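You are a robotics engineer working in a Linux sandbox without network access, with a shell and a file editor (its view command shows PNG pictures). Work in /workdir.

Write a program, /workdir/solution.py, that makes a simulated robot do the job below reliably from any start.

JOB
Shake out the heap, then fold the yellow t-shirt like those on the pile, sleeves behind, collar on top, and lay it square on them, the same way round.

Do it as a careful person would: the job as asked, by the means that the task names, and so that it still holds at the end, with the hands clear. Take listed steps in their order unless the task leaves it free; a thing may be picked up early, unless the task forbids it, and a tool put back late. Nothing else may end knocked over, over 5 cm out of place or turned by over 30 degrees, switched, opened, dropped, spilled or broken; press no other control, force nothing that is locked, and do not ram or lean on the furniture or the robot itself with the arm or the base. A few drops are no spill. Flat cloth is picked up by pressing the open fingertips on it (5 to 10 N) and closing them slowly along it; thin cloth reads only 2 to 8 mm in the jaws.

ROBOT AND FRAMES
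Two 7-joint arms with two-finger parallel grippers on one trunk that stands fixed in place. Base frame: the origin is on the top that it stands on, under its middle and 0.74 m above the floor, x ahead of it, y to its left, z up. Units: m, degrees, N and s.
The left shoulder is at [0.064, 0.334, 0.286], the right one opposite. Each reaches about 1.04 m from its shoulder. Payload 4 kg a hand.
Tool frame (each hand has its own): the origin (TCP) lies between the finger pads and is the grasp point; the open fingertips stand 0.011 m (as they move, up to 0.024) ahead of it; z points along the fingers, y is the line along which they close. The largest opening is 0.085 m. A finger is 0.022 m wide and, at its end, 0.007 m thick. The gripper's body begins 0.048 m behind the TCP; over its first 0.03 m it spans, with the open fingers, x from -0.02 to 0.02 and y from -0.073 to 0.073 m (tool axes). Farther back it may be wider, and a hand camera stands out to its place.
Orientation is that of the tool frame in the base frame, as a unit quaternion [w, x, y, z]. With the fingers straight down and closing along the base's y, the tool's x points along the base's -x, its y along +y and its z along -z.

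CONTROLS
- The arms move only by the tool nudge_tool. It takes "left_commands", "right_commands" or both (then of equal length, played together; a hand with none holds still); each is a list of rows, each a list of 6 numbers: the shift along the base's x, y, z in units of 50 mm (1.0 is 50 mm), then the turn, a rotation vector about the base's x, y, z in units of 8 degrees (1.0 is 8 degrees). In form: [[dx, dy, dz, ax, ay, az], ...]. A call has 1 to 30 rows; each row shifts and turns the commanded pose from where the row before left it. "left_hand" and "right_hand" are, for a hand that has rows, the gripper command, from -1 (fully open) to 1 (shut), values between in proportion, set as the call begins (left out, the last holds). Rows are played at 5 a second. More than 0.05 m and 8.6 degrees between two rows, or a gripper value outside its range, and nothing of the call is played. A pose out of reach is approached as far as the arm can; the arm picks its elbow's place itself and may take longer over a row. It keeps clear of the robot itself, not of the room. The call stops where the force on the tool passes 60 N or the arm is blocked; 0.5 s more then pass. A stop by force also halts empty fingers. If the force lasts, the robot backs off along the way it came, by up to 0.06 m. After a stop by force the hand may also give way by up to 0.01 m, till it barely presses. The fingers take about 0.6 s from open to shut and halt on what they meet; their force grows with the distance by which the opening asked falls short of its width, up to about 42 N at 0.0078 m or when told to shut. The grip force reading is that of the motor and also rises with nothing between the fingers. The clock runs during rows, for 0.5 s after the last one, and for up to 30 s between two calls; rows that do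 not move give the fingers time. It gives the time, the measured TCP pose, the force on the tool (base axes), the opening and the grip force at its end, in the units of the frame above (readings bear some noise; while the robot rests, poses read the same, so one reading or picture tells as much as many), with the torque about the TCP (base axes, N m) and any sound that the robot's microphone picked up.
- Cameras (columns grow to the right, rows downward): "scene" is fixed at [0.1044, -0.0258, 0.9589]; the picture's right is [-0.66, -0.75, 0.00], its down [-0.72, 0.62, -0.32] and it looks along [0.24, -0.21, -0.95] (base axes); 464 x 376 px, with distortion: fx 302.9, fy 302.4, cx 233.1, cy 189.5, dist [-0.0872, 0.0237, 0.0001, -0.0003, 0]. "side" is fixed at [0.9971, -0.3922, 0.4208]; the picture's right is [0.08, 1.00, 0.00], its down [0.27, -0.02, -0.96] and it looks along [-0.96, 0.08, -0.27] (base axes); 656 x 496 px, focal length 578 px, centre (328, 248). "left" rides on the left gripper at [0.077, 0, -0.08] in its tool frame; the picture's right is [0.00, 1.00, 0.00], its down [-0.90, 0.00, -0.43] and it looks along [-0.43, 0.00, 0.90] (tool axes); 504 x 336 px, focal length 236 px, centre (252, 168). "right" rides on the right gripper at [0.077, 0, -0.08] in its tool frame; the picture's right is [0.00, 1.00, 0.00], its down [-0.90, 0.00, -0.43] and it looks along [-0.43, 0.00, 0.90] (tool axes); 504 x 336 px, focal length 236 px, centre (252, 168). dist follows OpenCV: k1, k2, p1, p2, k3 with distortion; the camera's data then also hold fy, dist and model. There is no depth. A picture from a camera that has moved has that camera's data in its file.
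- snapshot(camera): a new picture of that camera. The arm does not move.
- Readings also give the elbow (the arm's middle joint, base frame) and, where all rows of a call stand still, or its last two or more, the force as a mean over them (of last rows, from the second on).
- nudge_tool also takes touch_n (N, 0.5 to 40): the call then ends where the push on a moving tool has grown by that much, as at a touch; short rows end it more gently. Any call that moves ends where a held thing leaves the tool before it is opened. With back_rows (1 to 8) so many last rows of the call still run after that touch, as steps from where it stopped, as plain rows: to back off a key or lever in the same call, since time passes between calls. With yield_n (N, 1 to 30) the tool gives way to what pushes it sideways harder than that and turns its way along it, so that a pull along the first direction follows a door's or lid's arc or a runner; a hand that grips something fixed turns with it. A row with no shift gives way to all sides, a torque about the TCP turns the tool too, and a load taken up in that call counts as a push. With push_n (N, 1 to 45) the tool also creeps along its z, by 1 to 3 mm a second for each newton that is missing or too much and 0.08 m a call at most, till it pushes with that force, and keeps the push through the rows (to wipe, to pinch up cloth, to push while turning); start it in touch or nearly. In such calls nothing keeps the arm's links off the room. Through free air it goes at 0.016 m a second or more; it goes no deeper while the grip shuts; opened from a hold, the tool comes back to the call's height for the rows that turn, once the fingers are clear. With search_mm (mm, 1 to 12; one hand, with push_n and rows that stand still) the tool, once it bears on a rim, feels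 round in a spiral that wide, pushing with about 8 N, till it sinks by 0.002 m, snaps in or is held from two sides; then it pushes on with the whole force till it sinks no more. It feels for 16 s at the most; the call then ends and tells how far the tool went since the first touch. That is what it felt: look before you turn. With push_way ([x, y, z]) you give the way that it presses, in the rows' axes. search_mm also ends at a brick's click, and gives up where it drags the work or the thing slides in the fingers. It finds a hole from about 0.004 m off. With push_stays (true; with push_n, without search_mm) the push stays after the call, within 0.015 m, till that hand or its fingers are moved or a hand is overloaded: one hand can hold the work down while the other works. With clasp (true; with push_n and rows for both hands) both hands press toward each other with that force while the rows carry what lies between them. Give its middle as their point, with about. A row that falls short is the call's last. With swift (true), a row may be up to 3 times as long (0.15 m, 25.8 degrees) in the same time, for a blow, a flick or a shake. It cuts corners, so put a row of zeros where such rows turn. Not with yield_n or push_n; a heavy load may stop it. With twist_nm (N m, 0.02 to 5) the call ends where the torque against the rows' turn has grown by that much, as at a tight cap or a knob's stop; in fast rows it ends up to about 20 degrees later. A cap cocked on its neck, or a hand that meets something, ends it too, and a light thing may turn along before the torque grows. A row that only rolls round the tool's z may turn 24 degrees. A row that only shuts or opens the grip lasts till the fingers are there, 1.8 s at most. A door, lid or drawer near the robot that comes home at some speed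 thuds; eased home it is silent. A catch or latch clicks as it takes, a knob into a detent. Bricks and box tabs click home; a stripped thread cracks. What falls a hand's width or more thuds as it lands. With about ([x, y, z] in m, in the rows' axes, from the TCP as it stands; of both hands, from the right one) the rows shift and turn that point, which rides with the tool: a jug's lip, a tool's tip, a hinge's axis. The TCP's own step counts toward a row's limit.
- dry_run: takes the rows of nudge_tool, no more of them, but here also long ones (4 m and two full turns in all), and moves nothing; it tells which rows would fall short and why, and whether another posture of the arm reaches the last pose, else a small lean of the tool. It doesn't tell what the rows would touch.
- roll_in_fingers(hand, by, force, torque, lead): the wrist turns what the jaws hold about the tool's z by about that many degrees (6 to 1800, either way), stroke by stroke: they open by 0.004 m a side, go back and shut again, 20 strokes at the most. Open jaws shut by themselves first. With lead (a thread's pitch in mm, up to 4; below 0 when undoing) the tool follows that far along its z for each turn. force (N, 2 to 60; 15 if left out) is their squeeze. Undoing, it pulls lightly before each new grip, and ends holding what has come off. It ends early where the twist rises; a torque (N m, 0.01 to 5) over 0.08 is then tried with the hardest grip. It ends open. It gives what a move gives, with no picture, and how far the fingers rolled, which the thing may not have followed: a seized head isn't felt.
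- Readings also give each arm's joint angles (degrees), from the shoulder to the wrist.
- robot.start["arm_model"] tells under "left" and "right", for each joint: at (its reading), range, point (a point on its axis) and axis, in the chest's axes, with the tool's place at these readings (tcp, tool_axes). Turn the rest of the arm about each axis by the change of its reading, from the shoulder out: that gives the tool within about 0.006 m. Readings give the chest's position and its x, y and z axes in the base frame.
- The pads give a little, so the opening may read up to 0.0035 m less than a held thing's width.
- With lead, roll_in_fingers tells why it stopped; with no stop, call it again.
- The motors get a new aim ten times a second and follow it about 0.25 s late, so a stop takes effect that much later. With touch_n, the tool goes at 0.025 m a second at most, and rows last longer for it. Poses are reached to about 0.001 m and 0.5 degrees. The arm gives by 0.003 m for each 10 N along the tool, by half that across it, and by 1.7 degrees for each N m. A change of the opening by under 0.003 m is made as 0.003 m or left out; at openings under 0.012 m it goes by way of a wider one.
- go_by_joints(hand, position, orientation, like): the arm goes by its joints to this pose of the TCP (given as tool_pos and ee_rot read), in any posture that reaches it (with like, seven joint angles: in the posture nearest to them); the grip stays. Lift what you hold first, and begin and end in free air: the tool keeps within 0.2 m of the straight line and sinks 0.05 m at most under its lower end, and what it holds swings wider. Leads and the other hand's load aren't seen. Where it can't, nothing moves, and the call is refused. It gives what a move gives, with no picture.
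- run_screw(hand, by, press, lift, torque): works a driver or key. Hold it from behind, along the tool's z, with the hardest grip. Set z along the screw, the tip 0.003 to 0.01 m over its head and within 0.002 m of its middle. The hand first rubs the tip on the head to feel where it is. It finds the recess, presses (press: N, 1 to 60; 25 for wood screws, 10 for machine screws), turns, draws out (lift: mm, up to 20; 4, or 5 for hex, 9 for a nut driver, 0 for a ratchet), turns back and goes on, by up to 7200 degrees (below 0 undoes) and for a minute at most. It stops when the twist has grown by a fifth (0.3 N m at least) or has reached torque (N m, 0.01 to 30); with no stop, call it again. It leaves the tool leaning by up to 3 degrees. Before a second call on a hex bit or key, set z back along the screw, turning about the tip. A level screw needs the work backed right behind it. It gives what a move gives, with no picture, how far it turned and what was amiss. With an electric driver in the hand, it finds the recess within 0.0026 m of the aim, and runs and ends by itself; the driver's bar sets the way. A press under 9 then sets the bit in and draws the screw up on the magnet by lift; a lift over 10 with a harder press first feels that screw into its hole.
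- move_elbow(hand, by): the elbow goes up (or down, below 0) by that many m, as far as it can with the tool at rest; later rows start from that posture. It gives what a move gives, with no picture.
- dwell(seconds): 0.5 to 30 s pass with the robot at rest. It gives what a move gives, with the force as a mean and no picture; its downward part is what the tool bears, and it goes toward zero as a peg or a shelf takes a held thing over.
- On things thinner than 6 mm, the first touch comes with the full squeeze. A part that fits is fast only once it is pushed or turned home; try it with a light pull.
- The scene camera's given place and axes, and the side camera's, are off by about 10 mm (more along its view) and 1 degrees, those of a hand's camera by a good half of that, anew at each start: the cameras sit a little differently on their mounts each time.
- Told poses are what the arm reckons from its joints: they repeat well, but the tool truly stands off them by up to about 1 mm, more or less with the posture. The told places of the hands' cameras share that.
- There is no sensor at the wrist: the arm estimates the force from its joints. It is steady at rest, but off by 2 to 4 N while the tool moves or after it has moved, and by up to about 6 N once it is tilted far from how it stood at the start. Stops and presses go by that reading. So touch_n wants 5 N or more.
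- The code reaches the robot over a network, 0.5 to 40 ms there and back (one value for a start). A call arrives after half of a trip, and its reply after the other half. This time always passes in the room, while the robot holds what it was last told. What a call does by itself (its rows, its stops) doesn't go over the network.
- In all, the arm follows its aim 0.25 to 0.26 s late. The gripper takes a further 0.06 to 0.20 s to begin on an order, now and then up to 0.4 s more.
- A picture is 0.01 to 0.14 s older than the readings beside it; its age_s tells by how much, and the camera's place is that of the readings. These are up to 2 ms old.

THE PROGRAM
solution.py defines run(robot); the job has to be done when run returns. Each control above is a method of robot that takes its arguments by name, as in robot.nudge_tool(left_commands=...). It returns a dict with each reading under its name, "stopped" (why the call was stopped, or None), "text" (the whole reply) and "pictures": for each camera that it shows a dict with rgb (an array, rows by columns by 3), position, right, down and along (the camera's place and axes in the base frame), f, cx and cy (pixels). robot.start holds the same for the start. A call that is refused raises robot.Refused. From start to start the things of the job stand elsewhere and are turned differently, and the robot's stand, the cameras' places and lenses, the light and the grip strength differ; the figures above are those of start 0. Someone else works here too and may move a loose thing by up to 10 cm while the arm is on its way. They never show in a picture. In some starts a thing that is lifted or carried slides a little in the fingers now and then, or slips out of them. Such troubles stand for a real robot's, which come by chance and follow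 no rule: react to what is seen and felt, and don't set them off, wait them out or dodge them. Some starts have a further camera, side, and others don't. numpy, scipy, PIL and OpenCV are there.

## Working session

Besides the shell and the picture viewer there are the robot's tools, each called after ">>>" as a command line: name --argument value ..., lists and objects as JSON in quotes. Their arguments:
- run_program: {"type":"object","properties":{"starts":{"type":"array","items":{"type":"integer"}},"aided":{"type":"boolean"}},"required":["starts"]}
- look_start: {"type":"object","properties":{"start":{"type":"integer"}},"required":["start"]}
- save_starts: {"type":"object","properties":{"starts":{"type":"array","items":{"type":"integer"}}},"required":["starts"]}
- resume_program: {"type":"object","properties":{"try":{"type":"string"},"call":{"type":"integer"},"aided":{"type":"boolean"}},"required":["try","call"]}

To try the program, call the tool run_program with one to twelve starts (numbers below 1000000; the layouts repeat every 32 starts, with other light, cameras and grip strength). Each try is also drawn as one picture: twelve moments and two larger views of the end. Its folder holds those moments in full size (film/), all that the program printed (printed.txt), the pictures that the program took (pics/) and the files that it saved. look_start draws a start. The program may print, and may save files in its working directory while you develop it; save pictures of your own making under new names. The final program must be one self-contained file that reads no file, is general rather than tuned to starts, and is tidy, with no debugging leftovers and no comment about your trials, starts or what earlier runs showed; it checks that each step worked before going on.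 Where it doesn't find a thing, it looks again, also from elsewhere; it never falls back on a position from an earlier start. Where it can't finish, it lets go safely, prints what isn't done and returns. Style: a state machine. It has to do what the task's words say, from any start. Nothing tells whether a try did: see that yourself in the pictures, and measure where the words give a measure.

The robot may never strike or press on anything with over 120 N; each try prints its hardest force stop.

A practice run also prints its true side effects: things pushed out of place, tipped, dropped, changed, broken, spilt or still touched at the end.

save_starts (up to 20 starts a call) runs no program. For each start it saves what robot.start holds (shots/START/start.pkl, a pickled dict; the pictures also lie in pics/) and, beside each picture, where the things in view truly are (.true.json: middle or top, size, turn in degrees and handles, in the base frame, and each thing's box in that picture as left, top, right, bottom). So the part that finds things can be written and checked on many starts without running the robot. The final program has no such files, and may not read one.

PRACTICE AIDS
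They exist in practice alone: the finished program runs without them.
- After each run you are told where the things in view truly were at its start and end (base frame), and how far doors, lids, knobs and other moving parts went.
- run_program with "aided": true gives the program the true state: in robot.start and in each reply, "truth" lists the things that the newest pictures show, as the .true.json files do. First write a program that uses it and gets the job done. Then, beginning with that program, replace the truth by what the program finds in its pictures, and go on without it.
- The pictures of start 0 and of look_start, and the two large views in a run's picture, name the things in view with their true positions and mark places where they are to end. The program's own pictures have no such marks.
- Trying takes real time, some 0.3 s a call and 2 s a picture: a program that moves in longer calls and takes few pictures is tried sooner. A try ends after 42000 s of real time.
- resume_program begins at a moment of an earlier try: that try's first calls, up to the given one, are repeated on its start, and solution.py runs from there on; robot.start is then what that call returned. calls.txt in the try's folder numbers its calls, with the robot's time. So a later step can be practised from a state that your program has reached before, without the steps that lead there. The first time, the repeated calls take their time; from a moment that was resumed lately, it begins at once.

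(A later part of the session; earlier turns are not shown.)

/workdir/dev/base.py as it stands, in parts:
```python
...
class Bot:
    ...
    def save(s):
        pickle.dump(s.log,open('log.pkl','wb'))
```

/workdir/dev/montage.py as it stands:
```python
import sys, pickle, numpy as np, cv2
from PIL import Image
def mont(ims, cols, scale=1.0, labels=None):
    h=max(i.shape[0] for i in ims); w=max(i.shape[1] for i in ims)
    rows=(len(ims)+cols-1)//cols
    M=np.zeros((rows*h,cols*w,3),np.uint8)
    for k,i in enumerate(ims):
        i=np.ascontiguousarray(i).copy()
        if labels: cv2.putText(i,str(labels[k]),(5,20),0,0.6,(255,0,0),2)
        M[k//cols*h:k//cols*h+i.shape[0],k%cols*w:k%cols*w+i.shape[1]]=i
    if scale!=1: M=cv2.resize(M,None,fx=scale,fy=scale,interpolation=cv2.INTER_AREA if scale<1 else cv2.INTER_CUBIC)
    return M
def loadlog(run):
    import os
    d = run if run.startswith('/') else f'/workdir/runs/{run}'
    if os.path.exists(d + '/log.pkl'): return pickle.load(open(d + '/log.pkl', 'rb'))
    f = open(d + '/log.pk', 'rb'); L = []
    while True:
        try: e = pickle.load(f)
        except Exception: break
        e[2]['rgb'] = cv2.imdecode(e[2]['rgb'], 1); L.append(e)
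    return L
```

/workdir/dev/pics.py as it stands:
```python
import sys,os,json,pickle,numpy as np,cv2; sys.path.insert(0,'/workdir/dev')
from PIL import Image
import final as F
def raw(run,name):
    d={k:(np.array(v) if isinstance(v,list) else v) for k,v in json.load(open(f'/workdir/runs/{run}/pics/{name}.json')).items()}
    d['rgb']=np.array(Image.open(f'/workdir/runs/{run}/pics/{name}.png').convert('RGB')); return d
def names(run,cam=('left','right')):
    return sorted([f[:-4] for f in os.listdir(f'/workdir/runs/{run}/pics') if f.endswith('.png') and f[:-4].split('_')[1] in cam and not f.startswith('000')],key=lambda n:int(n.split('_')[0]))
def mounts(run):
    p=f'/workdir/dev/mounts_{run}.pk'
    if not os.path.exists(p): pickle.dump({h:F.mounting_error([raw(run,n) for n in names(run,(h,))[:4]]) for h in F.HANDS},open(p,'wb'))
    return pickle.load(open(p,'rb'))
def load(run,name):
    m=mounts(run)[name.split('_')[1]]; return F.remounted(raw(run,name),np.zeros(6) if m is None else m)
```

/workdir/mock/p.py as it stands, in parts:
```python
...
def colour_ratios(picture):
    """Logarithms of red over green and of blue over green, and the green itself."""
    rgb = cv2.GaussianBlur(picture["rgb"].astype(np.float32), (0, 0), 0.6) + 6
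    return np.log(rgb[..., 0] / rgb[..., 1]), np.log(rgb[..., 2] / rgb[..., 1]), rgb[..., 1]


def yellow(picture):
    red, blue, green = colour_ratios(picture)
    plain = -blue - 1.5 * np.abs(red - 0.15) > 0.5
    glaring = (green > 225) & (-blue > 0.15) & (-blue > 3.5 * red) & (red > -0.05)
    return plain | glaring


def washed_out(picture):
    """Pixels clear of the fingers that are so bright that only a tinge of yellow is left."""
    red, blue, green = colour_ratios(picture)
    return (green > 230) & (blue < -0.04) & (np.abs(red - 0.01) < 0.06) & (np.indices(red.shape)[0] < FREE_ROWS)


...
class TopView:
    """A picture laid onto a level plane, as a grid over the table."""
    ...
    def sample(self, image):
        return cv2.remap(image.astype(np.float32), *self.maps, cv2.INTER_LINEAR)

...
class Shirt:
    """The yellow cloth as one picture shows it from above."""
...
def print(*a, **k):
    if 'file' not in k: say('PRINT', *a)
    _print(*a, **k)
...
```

View /workdir/view/a.png

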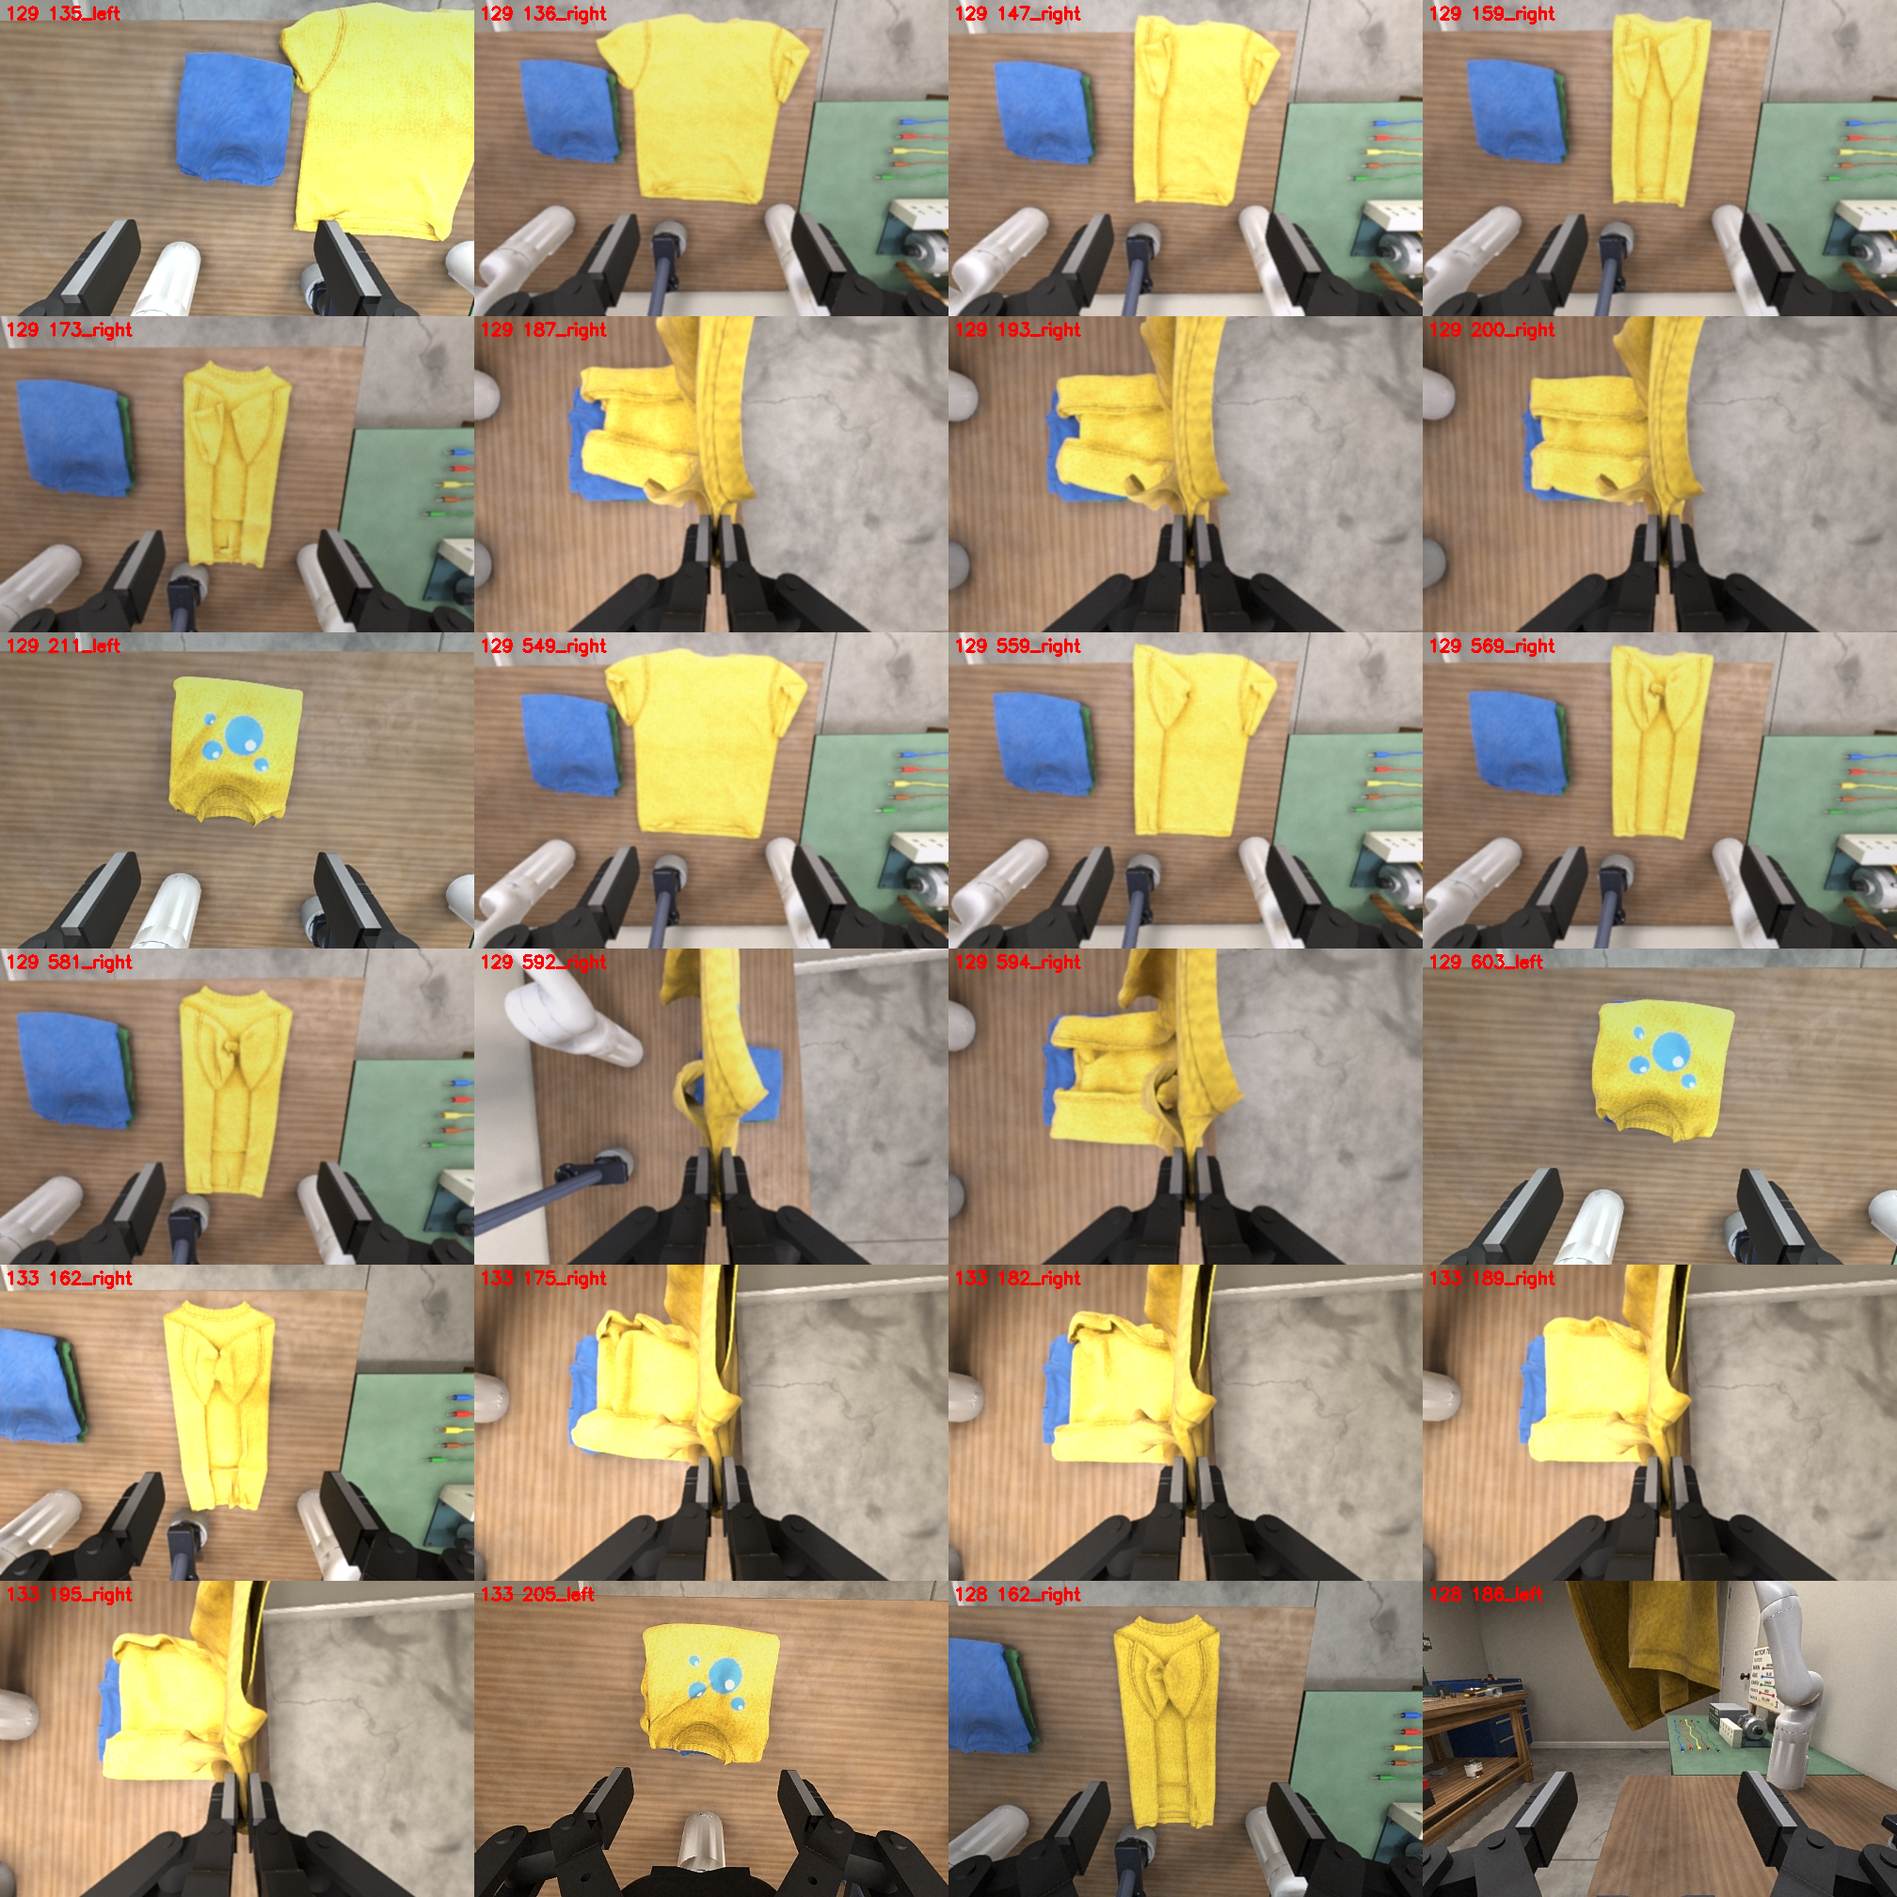

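```bash
cd /workdir/dev; cat > /tmp/q.py <<'EOF'
import sys; sys.path.insert(0,'/workdir/dev')
from pics import *
from montage import loadlog
def st(tag,pic):
    sh=F.Shirt(pic,0.049); v=F.TopView(pic,0.049); r,b,g=F.colour_ratios(pic); d=v.sample(b-r)[sh.cells]; ny=(v.sample(F.yellow(pic))<0.5)&sh.cells
    print(tag,'bluish %.4f'%(len(sh.bluish)*4e-6),[round(float((d>t).sum()*4e-6),4) for t in (0.1,0,-0.1,-0.2)],'cloth %.2f'%np.median(d),'p99 %.2f'%np.percentile(d,98),'noty %.4f'%(ny.sum()*4e-6))
for r in sorted(os.listdir('/workdir/runs')):
    if r.startswith('029'):
        for n in (['211_left','603_left'] if '129' in r[4:] else names(r,('left',))[-1:]): st(r+n,load(r,n))
    if r[:3] in('024','025'):
        L=[l for l in loadlog(r) if l[0]=='INSPECT' and l[1]=='left']
        if L: st(r,L[-1][2])
EOF
python3 /tmp/q.py
```

```text
024_start39 bluish 0.0045 [0.0048, 0.0052, 0.0054, 0.0056] cloth -1.00 p99 0.87 noty 0.0058
024_start40 bluish 0.0044 [0.0046, 0.005, 0.0053, 0.0054] cloth -1.17 p99 0.83 noty 0.0058
024_start42 bluish 0.0048 [0.0051, 0.0054, 0.0056, 0.0058] cloth -1.05 p99 1.00 noty 0.0069
024_start46 bluish 0.0044 [0.0047, 0.005, 0.0052, 0.0054] cloth -1.23 p99 0.87 noty 0.0064
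024_start49 bluish 0.0041 [0.0044, 0.0049, 0.0052, 0.0054] cloth -1.19 p99 0.73 noty 0.0063
024_start53 bluish 0.0045 [0.0048, 0.0051, 0.0054, 0.0056] cloth -0.99 p99 0.81 noty 0.0063
024_start56 bluish 0.0039 [0.0042, 0.0046, 0.0049, 0.0051] cloth -1.28 p99 0.73 noty 0.0061
025_start102 bluish 0.0042 [0.0044, 0.0048, 0.0049, 0.0051] cloth -1.20 p99 0.89 noty 0.0061
025_start106 bluish 0.0028 [0.0034, 0.0049, 0.0088, 0.0134] cloth -0.44 p99 0.43 noty 0.0112
025_start112 bluish 0.0041 [0.0044, 0.0048, 0.005, 0.0052] cloth -1.16 p99 0.86 noty 0.0061
025_start116 bluish 0.0044 [0.0047, 0.0051, 0.0054, 0.0056] cloth -1.14 p99 0.79 noty 0.0065
025_start117 bluish 0.0042 [0.0045, 0.0049, 0.0051, 0.0053] cloth -1.25 p99 0.85 noty 0.0063
025_start121 bluish 0.0041 [0.0045, 0.0049, 0.0051, 0.0053] cloth -1.27 p99 0.79 noty 0.0064
025_start122 bluish 0.0043 [0.0045, 0.0049, 0.0052, 0.0056] cloth -1.32 p99 0.76 noty 0.0063
025_start123 bluish 0.0042 [0.0045, 0.0048, 0.0052, 0.0061] cloth -1.14 p99 0.76 noty 0.0063
025_start125 bluish 0.0037 [0.0042, 0.0049, 0.0057, 0.0077] cloth -0.67 p99 0.56 noty 0.0067
025_start126 bluish 0.0044 [0.0046, 0.005, 0.0052, 0.0054] cloth -1.32 p99 0.75 noty 0.0064
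025_start127 bluish 0.0045 [0.0047, 0.005, 0.0053, 0.0055] cloth -1.18 p99 0.86 noty 0.0065
029_start128422_left bluish 0.0044 [0.0047, 0.005, 0.0052, 0.0054] cloth -1.19 p99 0.86 noty 0.0063
029_start129211_left bluish 0.0000 [0.0, 0.0, 0.0, 0.0] cloth -1.00 p99 -0.57 noty 0.0002
029_start129603_left bluish 0.0014 [0.0016, 0.0018, 0.0019, 0.0021] cloth -0.89 p99 0.62 noty 0.0026
029_start131181_left bluish 0.0044 [0.0047, 0.0051, 0.0053, 0.0056] cloth -1.14 p99 0.87 noty 0.0064
029_start133506_left bluish 0.0041 [0.0044, 0.0047, 0.0051, 0.0054] cloth -0.89 p99 0.63 noty 0.0056
029_start138195_left bluish 0.0043 [0.0046, 0.005, 0.0052, 0.0054] cloth -1.28 p99 0.77 noty 0.0065
029_start139197_left bluish 0.0041 [0.0045, 0.005, 0.0053, 0.0056] cloth -0.92 p99 0.64 noty 0.0058
029_start141233_left bluish 0.0043 [0.0047, 0.0052, 0.0055, 0.0058] cloth -0.82 p99 0.72 noty 0.0061
029_start142209_left bluish 0.0045 [0.0048, 0.0052, 0.0053, 0.0056] cloth -1.07 p99 0.89 noty 0.0064
029_start147194_left bluish 0.0041 [0.0044, 0.0048, 0.0051, 0.0052] cloth -1.32 p99 0.76 noty 0.0061
029_start151216_left bluish 0.0036 [0.0039, 0.0043, 0.0046, 0.0048] cloth -1.19 p99 0.77 noty 0.0056
029_start155180_left bluish 0.0041 [0.0044, 0.0048, 0.005, 0.0052] cloth -1.21 p99 0.85 noty 0.0060
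029_start156173_left bluish 0.0035 [0.0038, 0.0041, 0.0044, 0.0046] cloth -1.22 p99 0.68 noty 0.0052
```

```bash
cd /workdir/dev; cat > /tmp/q.py <<'EOF'
import sys; sys.path.insert(0,'/workdir/dev')
from pics import *
from montage import mont
ims=[]
for n in('211_left','603_left'):
    pic=load('029_start129',n); sh=F.Shirt(pic,0.049); r,b,g=F.colour_ratios(pic)
    c=lambda im:cv2.resize(im[20:200,160:360],None,fx=2.4,fy=2.4,interpolation=cv2.INTER_NEAREST)
    ims+=[c(pic['rgb']),c(np.dstack([F.yellow(pic)*255,F.washed_out(pic)*255,np.zeros_like(r)]).astype(np.uint8)),cv2.resize(np.dstack([sh.cells[::-1,::-1]*255]*3).astype(np.uint8)[60:260,170:390],(480,432))]
    for p in((70,250),(90,215),(100,290),(140,250),(60,200)): print(n,p,pic['rgb'][p],round(float(r[p]),2),round(float(b[p]),2))
Image.fromarray(mont(ims,3,1,['']*6)).save('/workdir/view/a.png')
EOF
python3 /tmp/q.py
```

```text
211_left (70, 250) [208 209  94] -0.01 -0.76
211_left (90, 215) [209 222 146] -0.06 -0.39
211_left (100, 290) [216 227 117] -0.05 -0.64
211_left (140, 250) [226 229 107] -0.01 -0.74
211_left (60, 200) [205 211 101] -0.03 -0.7
603_left (70, 250) [221 226 112] -0.02 -0.69
603_left (90, 215) [221 231 114] -0.04 -0.68
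603_left (100, 290) [222 234 130] -0.05 -0.57
603_left (140, 250) [231 236 110] -0.02 -0.74
603_left (60, 200) [214 221 133] -0.03 -0.48
```

View /workdir/view/a.png

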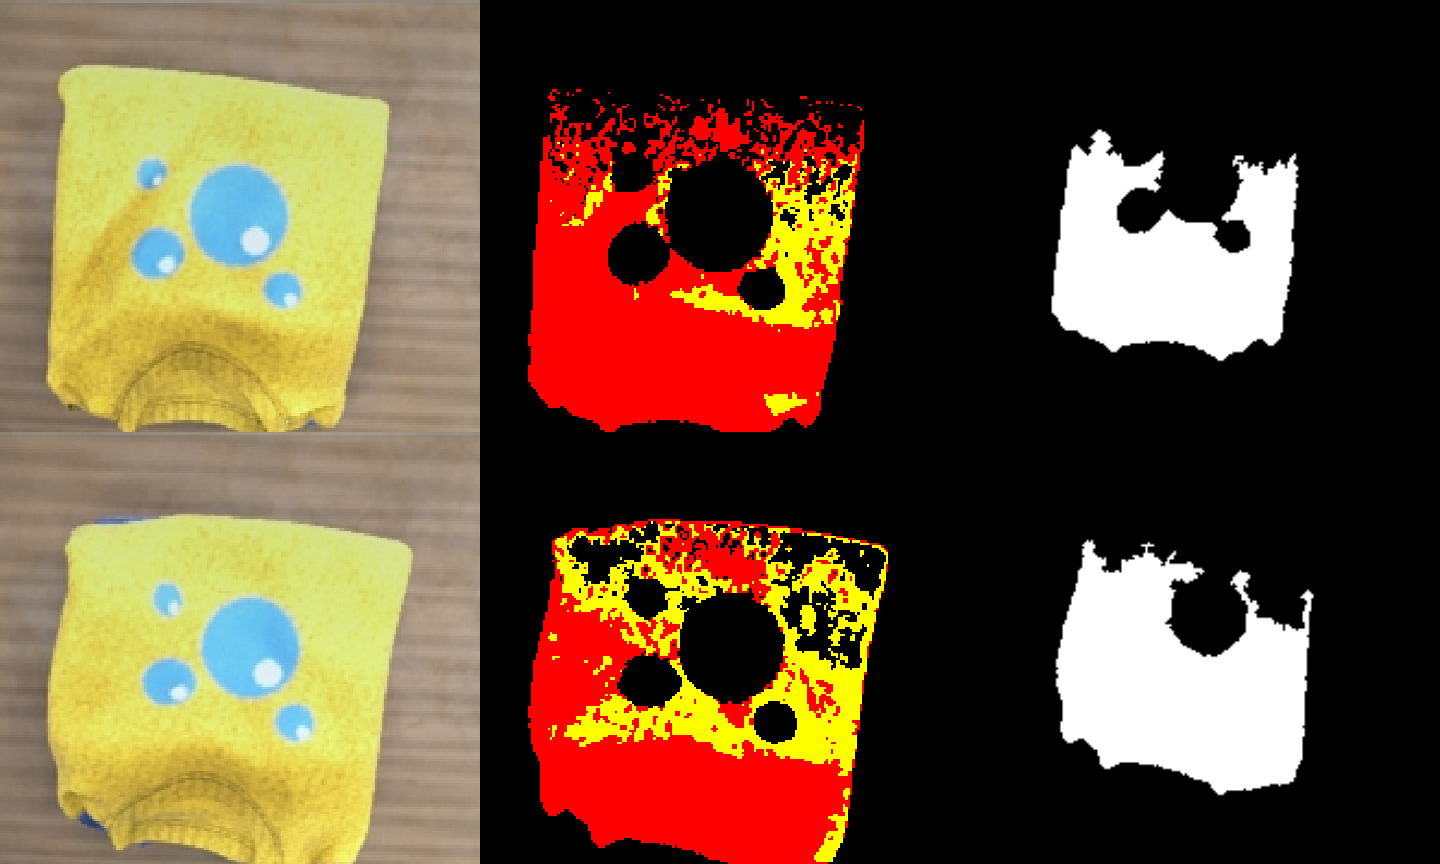

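```bash
cd /workdir; cmp solution.py dev/final.py && echo same; wc -l dev/final.py; sed -n 1,330p dev/final.py
```

```text
same
1389 dev/final.py
"""Shake out a heaped t-shirt, fold it, and lay it on the pile of folded shirts.

The job is a state machine (class Job):

  CALIBRATE   find how each hand's camera sits on its mount
  SURVEY      find the shirt and the pile
  PICK_UP     take the heap anywhere, lift it and shake it out
  REGRASP     hand over hand, take the lowest point, until two corners are held
  LAY_OUT     shake the shirt between the hands, draw it onto the table, read its outline
  TAKE_TIPS   take both sleeve tips; laying it out by them bares the hem
  TAKE_HEM    take both hem corners
  TURN_OVER   if it would come to lie face up: lay it crosswise and change hands
  DRAPE       lay it flat and face down, hem toward the robot
  FOLD_LEFT, FOLD_RIGHT   fold each side with its sleeve onto the back
  DRAW_IN     slide the strip so that its shoulders lie on the table
  TAKE_SHOULDERS   lift it by them until it hangs free
  LAND        lay its lower half on the pile
  FOLD_HALF   fold the upper half back over that, collar on top
  INSPECT     compare it with the pile
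  RECOVER     after a setback, begin again from what is still held

Lengths are in m and angles in degrees. A pose is [x, y, z, yaw, lean x, lean y]: the place of
the fingertips, the heading of the hand's camera side (the jaws close at right angles to it),
and how far the fingers point away from straight down, toward x and toward y.
"""
from collections import Counter
from contextlib import suppress
from enum import Enum, auto
from itertools import combinations

import cv2
import numpy as np
from scipy import ndimage
from scipy.optimize import least_squares
from scipy.spatial.transform import Rotation

# The robot and its table.
HANDS = ("left", "right")
SIGN = {"left": 1, "right": -1}
OTHER = {"left": "right", "right": "left"}
SHOULDER = {"left": np.array([0.06, 0.33, 0.286]), "right": np.array([0.06, -0.33, 0.286])}
TIP_AHEAD = 0.024       # shut fingertips ahead of the TCP
WRIST_BEHIND = 0.334    # wrist behind the fingertips
WRIST_LEAST_X = 0.11    # with the wrist farther back, the elbow can swing into what stands behind the table
BASE_CLEARANCE = 0.082  # from a fingertip to the axis of an arm's base
OPEN = 0.085
EMPTY = 0.0008          # shut jaws that read less than this hold nothing
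FREE_ROWS = 212         # rows of a hand's picture that its own fingers leave free
TABLE_FRONT = 0.55
TABLE_RIGHT = -0.38
HANG_X = 0.44           # the shirt is hung up here, on the middle line, over the table
TIME_LIMIT = 1500.0
ROUND_TIME = 280.0      # from picking the shirt up to laying it on the pile

# The shirt, lying flat: u across it, v from the hem toward the collar.
HEM, ARMPIT, CUFF = (0.175, 0.0), (0.173, 0.285), (0.214, 0.283)
TIP, SHOULDER_SEAM, NECK = (0.253, 0.385), (0.15, 0.443), (0.056, 0.478)
PRINT_AREA = 0.004      # of the blue dots on its chest
SHOULDER_U = 0.082      # the folded shirt is carried by its shoulders, this far from its middle
SHOULDER_SLOPE = {"left": 18, "right": 24}
ALL_LAYERS = 0.0025     # jaws that hold the body and a flap of it read at least this
HANGING = 0.435         # how far it then hangs down
PLUMB_SLANT = -0.002    # it hangs plumb with its left shoulder this much above the middle between the two
CLOTH_STIFFNESS = 230   # N/m, between two hands

# The pile.
PILE_TOP = 0.041
CARRY_HEIGHT = PILE_TOP + HANGING + 0.034
HEM_ON_PILE = -0.076    # with its hem at this v of the pile, the shirt's fold comes to the far edge


class Setback(Exception):
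    """A step did not work, but the job can be taken up again."""


class GiveUp(Exception):
    """The job cannot be finished."""


# ---------------------------------------------------------------- geometry

def unit(heading):
    return np.array([np.cos(np.radians(heading)), np.sin(np.radians(heading))])


def heading_of(vector):
    return np.degrees(np.arctan2(vector[1], vector[0]))


def nearest_angle(angle, near, period=360):
    return near + (angle - near + period / 2) % period - period / 2


def pose(x, y, z, yaw=0.0, lean_x=0.0, lean_y=0.0):
    return np.array([x, y, z, yaw, lean_x, lean_y], float)


def raised(place, by):
    return place + pose(0, 0, by)


def at_height(place, z):
    return raised(place, z - place[2])


def orientation(place):
    lean = Rotation.from_rotvec([place[5], -place[4], 0], degrees=True)
    return lean * Rotation.from_euler("xz", [180, place[3]], degrees=True)


def finger_axis(place):
    return orientation(place).apply([0, 0, 1])


def lean_of(axis):
    return np.degrees(np.arccos(np.clip(-axis[2], -1, 1))) * unit(heading_of(axis))


def wrist_of(place):
    return place[:3] - WRIST_BEHIND * finger_axis(place)


def level(hand, x, y, z, lean=88):
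    """A pose with the fingers about level, pointing at the other hand's side, camera on top."""
    return pose(x, y, z, -90 * SIGN[hand], 0, -lean * SIGN[hand])


def beyond_reach(hand, place):
    """By how much the wrist would be too near to its shoulder, too far from it, or too far back."""
    wrist = wrist_of(place)
    distance = np.linalg.norm(wrist - SHOULDER[hand])
    return max(0.255 - distance, distance - 0.7, WRIST_LEAST_X - wrist[0], 0)


def leaned_into_reach(hand, place, heading):
    """The pose, leaned along a heading as little as brings it within reach, or as near as may be."""
    leaned = [place + pose(0, 0, 0, 0, *(lean * unit(heading))) for lean in sorted(range(-27, 28, 3), key=abs)]
    return min(leaned, key=lambda place: beyond_reach(hand, place))


def pinch_pose(hand, point, closing):
    """A reachable pose at a point of the table whose jaws close about along a heading."""
    toward = heading_of(point - SHOULDER[hand][:2])
    for off in (0, 20, -20, 40, -40, 60, -60, 90):
        yaw = nearest_angle(closing + off + 90, toward, 180)
        place = leaned_into_reach(hand, pose(*point, 0, yaw), yaw)
        if not beyond_reach(hand, place):
            return place
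    raise Setback("the cloth lies out of reach")


class Frame:
    """Axes on the table: v along a heading, u to the left of it."""

    def __init__(self, origin, heading):
        self.origin, self.heading = np.array(origin, float), heading
        self.axes = np.array([unit(heading + 90), unit(heading)])

    def xy(self, uv):
        return self.origin + np.asarray(uv) @ self.axes

    def uv(self, xy):
        return (np.asarray(xy)[..., :2] - self.origin) @ self.axes.T

    def shifted(self, u, v, turn=0.0):
        return Frame(self.xy((u, v)), self.heading + turn)

    def pose(self, u, v, z, yaw=0.0, lean_u=0.0, lean_v=0.0):
        return pose(*self.xy((u, v)), z, self.heading + yaw, *(np.array([lean_u, lean_v]) @ self.axes))


# ---------------------------------------------------------------- seeing

def colour_ratios(picture):
    """Logarithms of red over green and of blue over green, and the green itself."""
    rgb = cv2.GaussianBlur(picture["rgb"].astype(np.float32), (0, 0), 0.6) + 6
    return np.log(rgb[..., 0] / rgb[..., 1]), np.log(rgb[..., 2] / rgb[..., 1]), rgb[..., 1]


def yellow(picture):
    red, blue, green = colour_ratios(picture)
    plain = -blue - 1.5 * np.abs(red - 0.15) > 0.5
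    glaring = (green > 225) & (-blue > 0.15) & (-blue > 3.5 * red) & (red > -0.05)
    return plain | glaring


def washed_out(picture):
    """Pixels clear of the fingers that are so bright that only a tinge of yellow is left."""
    red, blue, green = colour_ratios(picture)
    return (green > 230) & (blue < -0.04) & (np.abs(red - 0.01) < 0.06) & (np.indices(red.shape)[0] < FREE_ROWS)


def project(picture, points):
    """Columns and rows at which points show in a picture."""
    rays = points - picture["position"]
    scale = picture["f"] / np.maximum(rays @ picture["along"], 1e-3)
    return picture["cx"] + scale * (rays @ picture["right"]), picture["cy"] + scale * (rays @ picture["down"])


def rays_of(picture, columns, rows):
    """The rays through some pixels, each of length 1 along the camera's view."""
    return picture["along"] + (np.multiply.outer(columns - picture["cx"], picture["right"])
                               + np.multiply.outer(rows - picture["cy"], picture["down"])) / picture["f"]


def remounted(picture, error):
    """The picture with its camera shifted (m) and turned (radians) in the camera's own axes."""
    names = "right", "down", "along"
    axes = np.array([picture[name] for name in names])
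    turned = Rotation.from_rotvec(error[3:]).as_matrix().T @ axes
    return {**picture, **dict(zip(names, turned)), "position": picture["position"] + error[:3] @ axes}


def features(picture):
    """Pixels and descriptions of the distinct spots in a hand's picture, its own fingers left out."""
    grey = cv2.cvtColor(picture["rgb"], cv2.COLOR_RGB2GRAY)
    free = np.zeros_like(grey)
    free[:FREE_ROWS - 8] = free[:300, 185:320] = 1
    finder = cv2.SIFT_create(contrastThreshold=0.006, edgeThreshold=8, enable_precise_upscale=True)
    spots, descriptions = finder.detectAndCompute(grey, free)
    return np.array([spot.pt for spot in spots]), descriptions


def crossing(a, b, pixels_a, pixels_b):
    """By how much the rays through matching pixels of two pictures miss each other, and at what height."""
    rays_a, rays_b = rays_of(a, *pixels_a.T), rays_of(b, *pixels_b.T)
    normals, baseline = np.cross(rays_a, rays_b), b["position"] - a["position"]
    sizes = np.linalg.norm(normals, axis=1) + 1e-9
    depths = np.sum(np.cross(baseline, rays_b) * normals, axis=1) / sizes ** 2
    return normals @ baseline / sizes, a["position"][2] + depths * rays_a[:, 2]


def mounting_error(pictures):
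    """The shift and turn of a hand's camera with which its pictures of the table agree best, or None."""
    spots, pairs = [features(picture) for picture in pictures], []
    for a, b in combinations([index for index, (pixels, _) in enumerate(spots) if len(pixels) > 1], 2):
        found = np.array([(best.queryIdx, best.trainIdx)
                          for best, second in cv2.BFMatcher().knnMatch(spots[a][1], spots[b][1], k=2)
                          if best.distance < 0.8 * second.distance], int).reshape(-1, 2)
        pixels_a, pixels_b = spots[a][0][found[:, 0]], spots[b][0][found[:, 1]]
        miss, height = crossing(pictures[a], pictures[b], pixels_a, pixels_b)
        likely = (np.abs(miss) < 0.025) & (np.abs(height) < 0.12)
        pairs.append((a, b, pixels_a[likely], pixels_b[likely]))

    def misfits(error):
        """The error in parts of a usual one, then the misses in mm."""
        views = [remounted(picture, error) for picture in pictures]
        return np.concatenate([error / np.repeat([0.005, 0.009], 3)]
                              + [1000 * crossing(views[a], views[b], *pixels)[0] for a, b, *pixels in pairs])

    error = np.zeros(6)
    for loss in ("soft_l1", "cauchy"):
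        error = least_squares(misfits, error, loss=loss, x_scale=0.005).x
    return error if np.sum(np.abs(misfits(error)) < 1.5) > 60 else None


def largest_part(mask):
    labels, count = ndimage.label(mask)
    if count == 0:
        return mask
    return labels == 1 + np.argmax(np.bincount(labels.ravel())[1:])


class TopView:
    """A picture laid onto a level plane, as a grid over the table."""

    CELL = 0.002
    CORNER = np.array([-0.1, -0.55])
    SHAPE = (400, 650)

    def __init__(self, picture, height):
        cells = np.moveaxis(np.indices(self.SHAPE), 0, -1) * self.CELL + self.CORNER
        columns, rows = project(picture, np.dstack([cells, np.full(self.SHAPE, height)]))
        self.maps = columns.astype(np.float32), rows.astype(np.float32)

    def sample(self, image):
        return cv2.remap(image.astype(np.float32), *self.maps, cv2.INTER_LINEAR)

    def blob(self, mask):
        """The largest patch of a picture's mask, on the grid and without holes."""
        patch = largest_part(ndimage.binary_opening(self.sample(mask) > 0.5, iterations=2))
        return ndimage.binary_fill_holes(patch)

    def points(self, cells):
        return np.argwhere(cells) * self.CELL + self.CORNER


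class Shirt:
    """The yellow cloth as one picture shows it from above."""

    def __init__(self, picture, height=0.008):
        view = TopView(picture, height)
        cells = view.blob(yellow(picture))
        cells = ndimage.binary_dilation(cells, iterations=20, mask=cells | (view.sample(washed_out(picture)) > 0.5))
        self.cells = ndimage.binary_fill_holes(cells)
        self.points = view.points(self.cells)
        self.inner = view.points(ndimage.distance_transform_edt(self.cells) * TopView.CELL > 0.016)
        self.area = len(self.points) * TopView.CELL ** 2
        red, blue, _ = colour_ratios(picture)
        self.bluish = view.points((view.sample(blue - red) > 0.2) & self.cells)

    def shows_print(self, pile=None, part=0.25):
        """Whether a part of the print on the chest shows; blue that a pile may show through a gap is left out."""
        points = self.bluish[pile.gap(self.bluish) > 0.024] if pile else self.bluish
        return len(points) * TopView.CELL ** 2 > part * PRINT_AREA

    def corner(self, near, outward, radius=0.06):
        """The point near a place that lies farthest along a heading, or None."""
        points = self.points[np.linalg.norm(self.points - near, axis=1) < radius]
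        if len(points) < 30:
            return None
        reach = points @ unit(outward)
        tip = points[reach > reach.max() - 0.004].mean(axis=0)
        return tip + (reach.max() - tip @ unit(outward)) * unit(outward)

    def bare_hem(self):
        """The frame at the middle of the hem, if that lies free and straight at the far side; else None."""
        frame = Frame(self.points.mean(axis=0), 0)
        for _ in range(2):
            left, right = (self.corner(frame.origin, frame.heading + turn, np.inf) for turn in (45, -45))
            frame = Frame((left + right) / 2, heading_of(left - right) - 90)
        uv = frame.uv(self.points)
        behind = (np.abs(uv - (0, -0.06)) < (0.13, 0.045)).all(axis=1).sum() * TopView.CELL ** 2 / (0.26 * 0.09)
        straight = uv[:, 1].max() < 0.035 and behind > 0.95 and abs(frame.heading) < 31
        return frame if straight and abs(np.linalg.norm(left - right) - 2 * HEM[0]) < 0.03 else None

    def fit(self, outline, frame):
        """Lay an outline on the cloth's edge, starting from a frame: the misfit and its frame."""
        gap = ndimage.distance_transform_edt(self.cells == ndimage.binary_erosion(self.cells))
        gap = np.minimum(gap * TopView.CELL, 0.04)
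```

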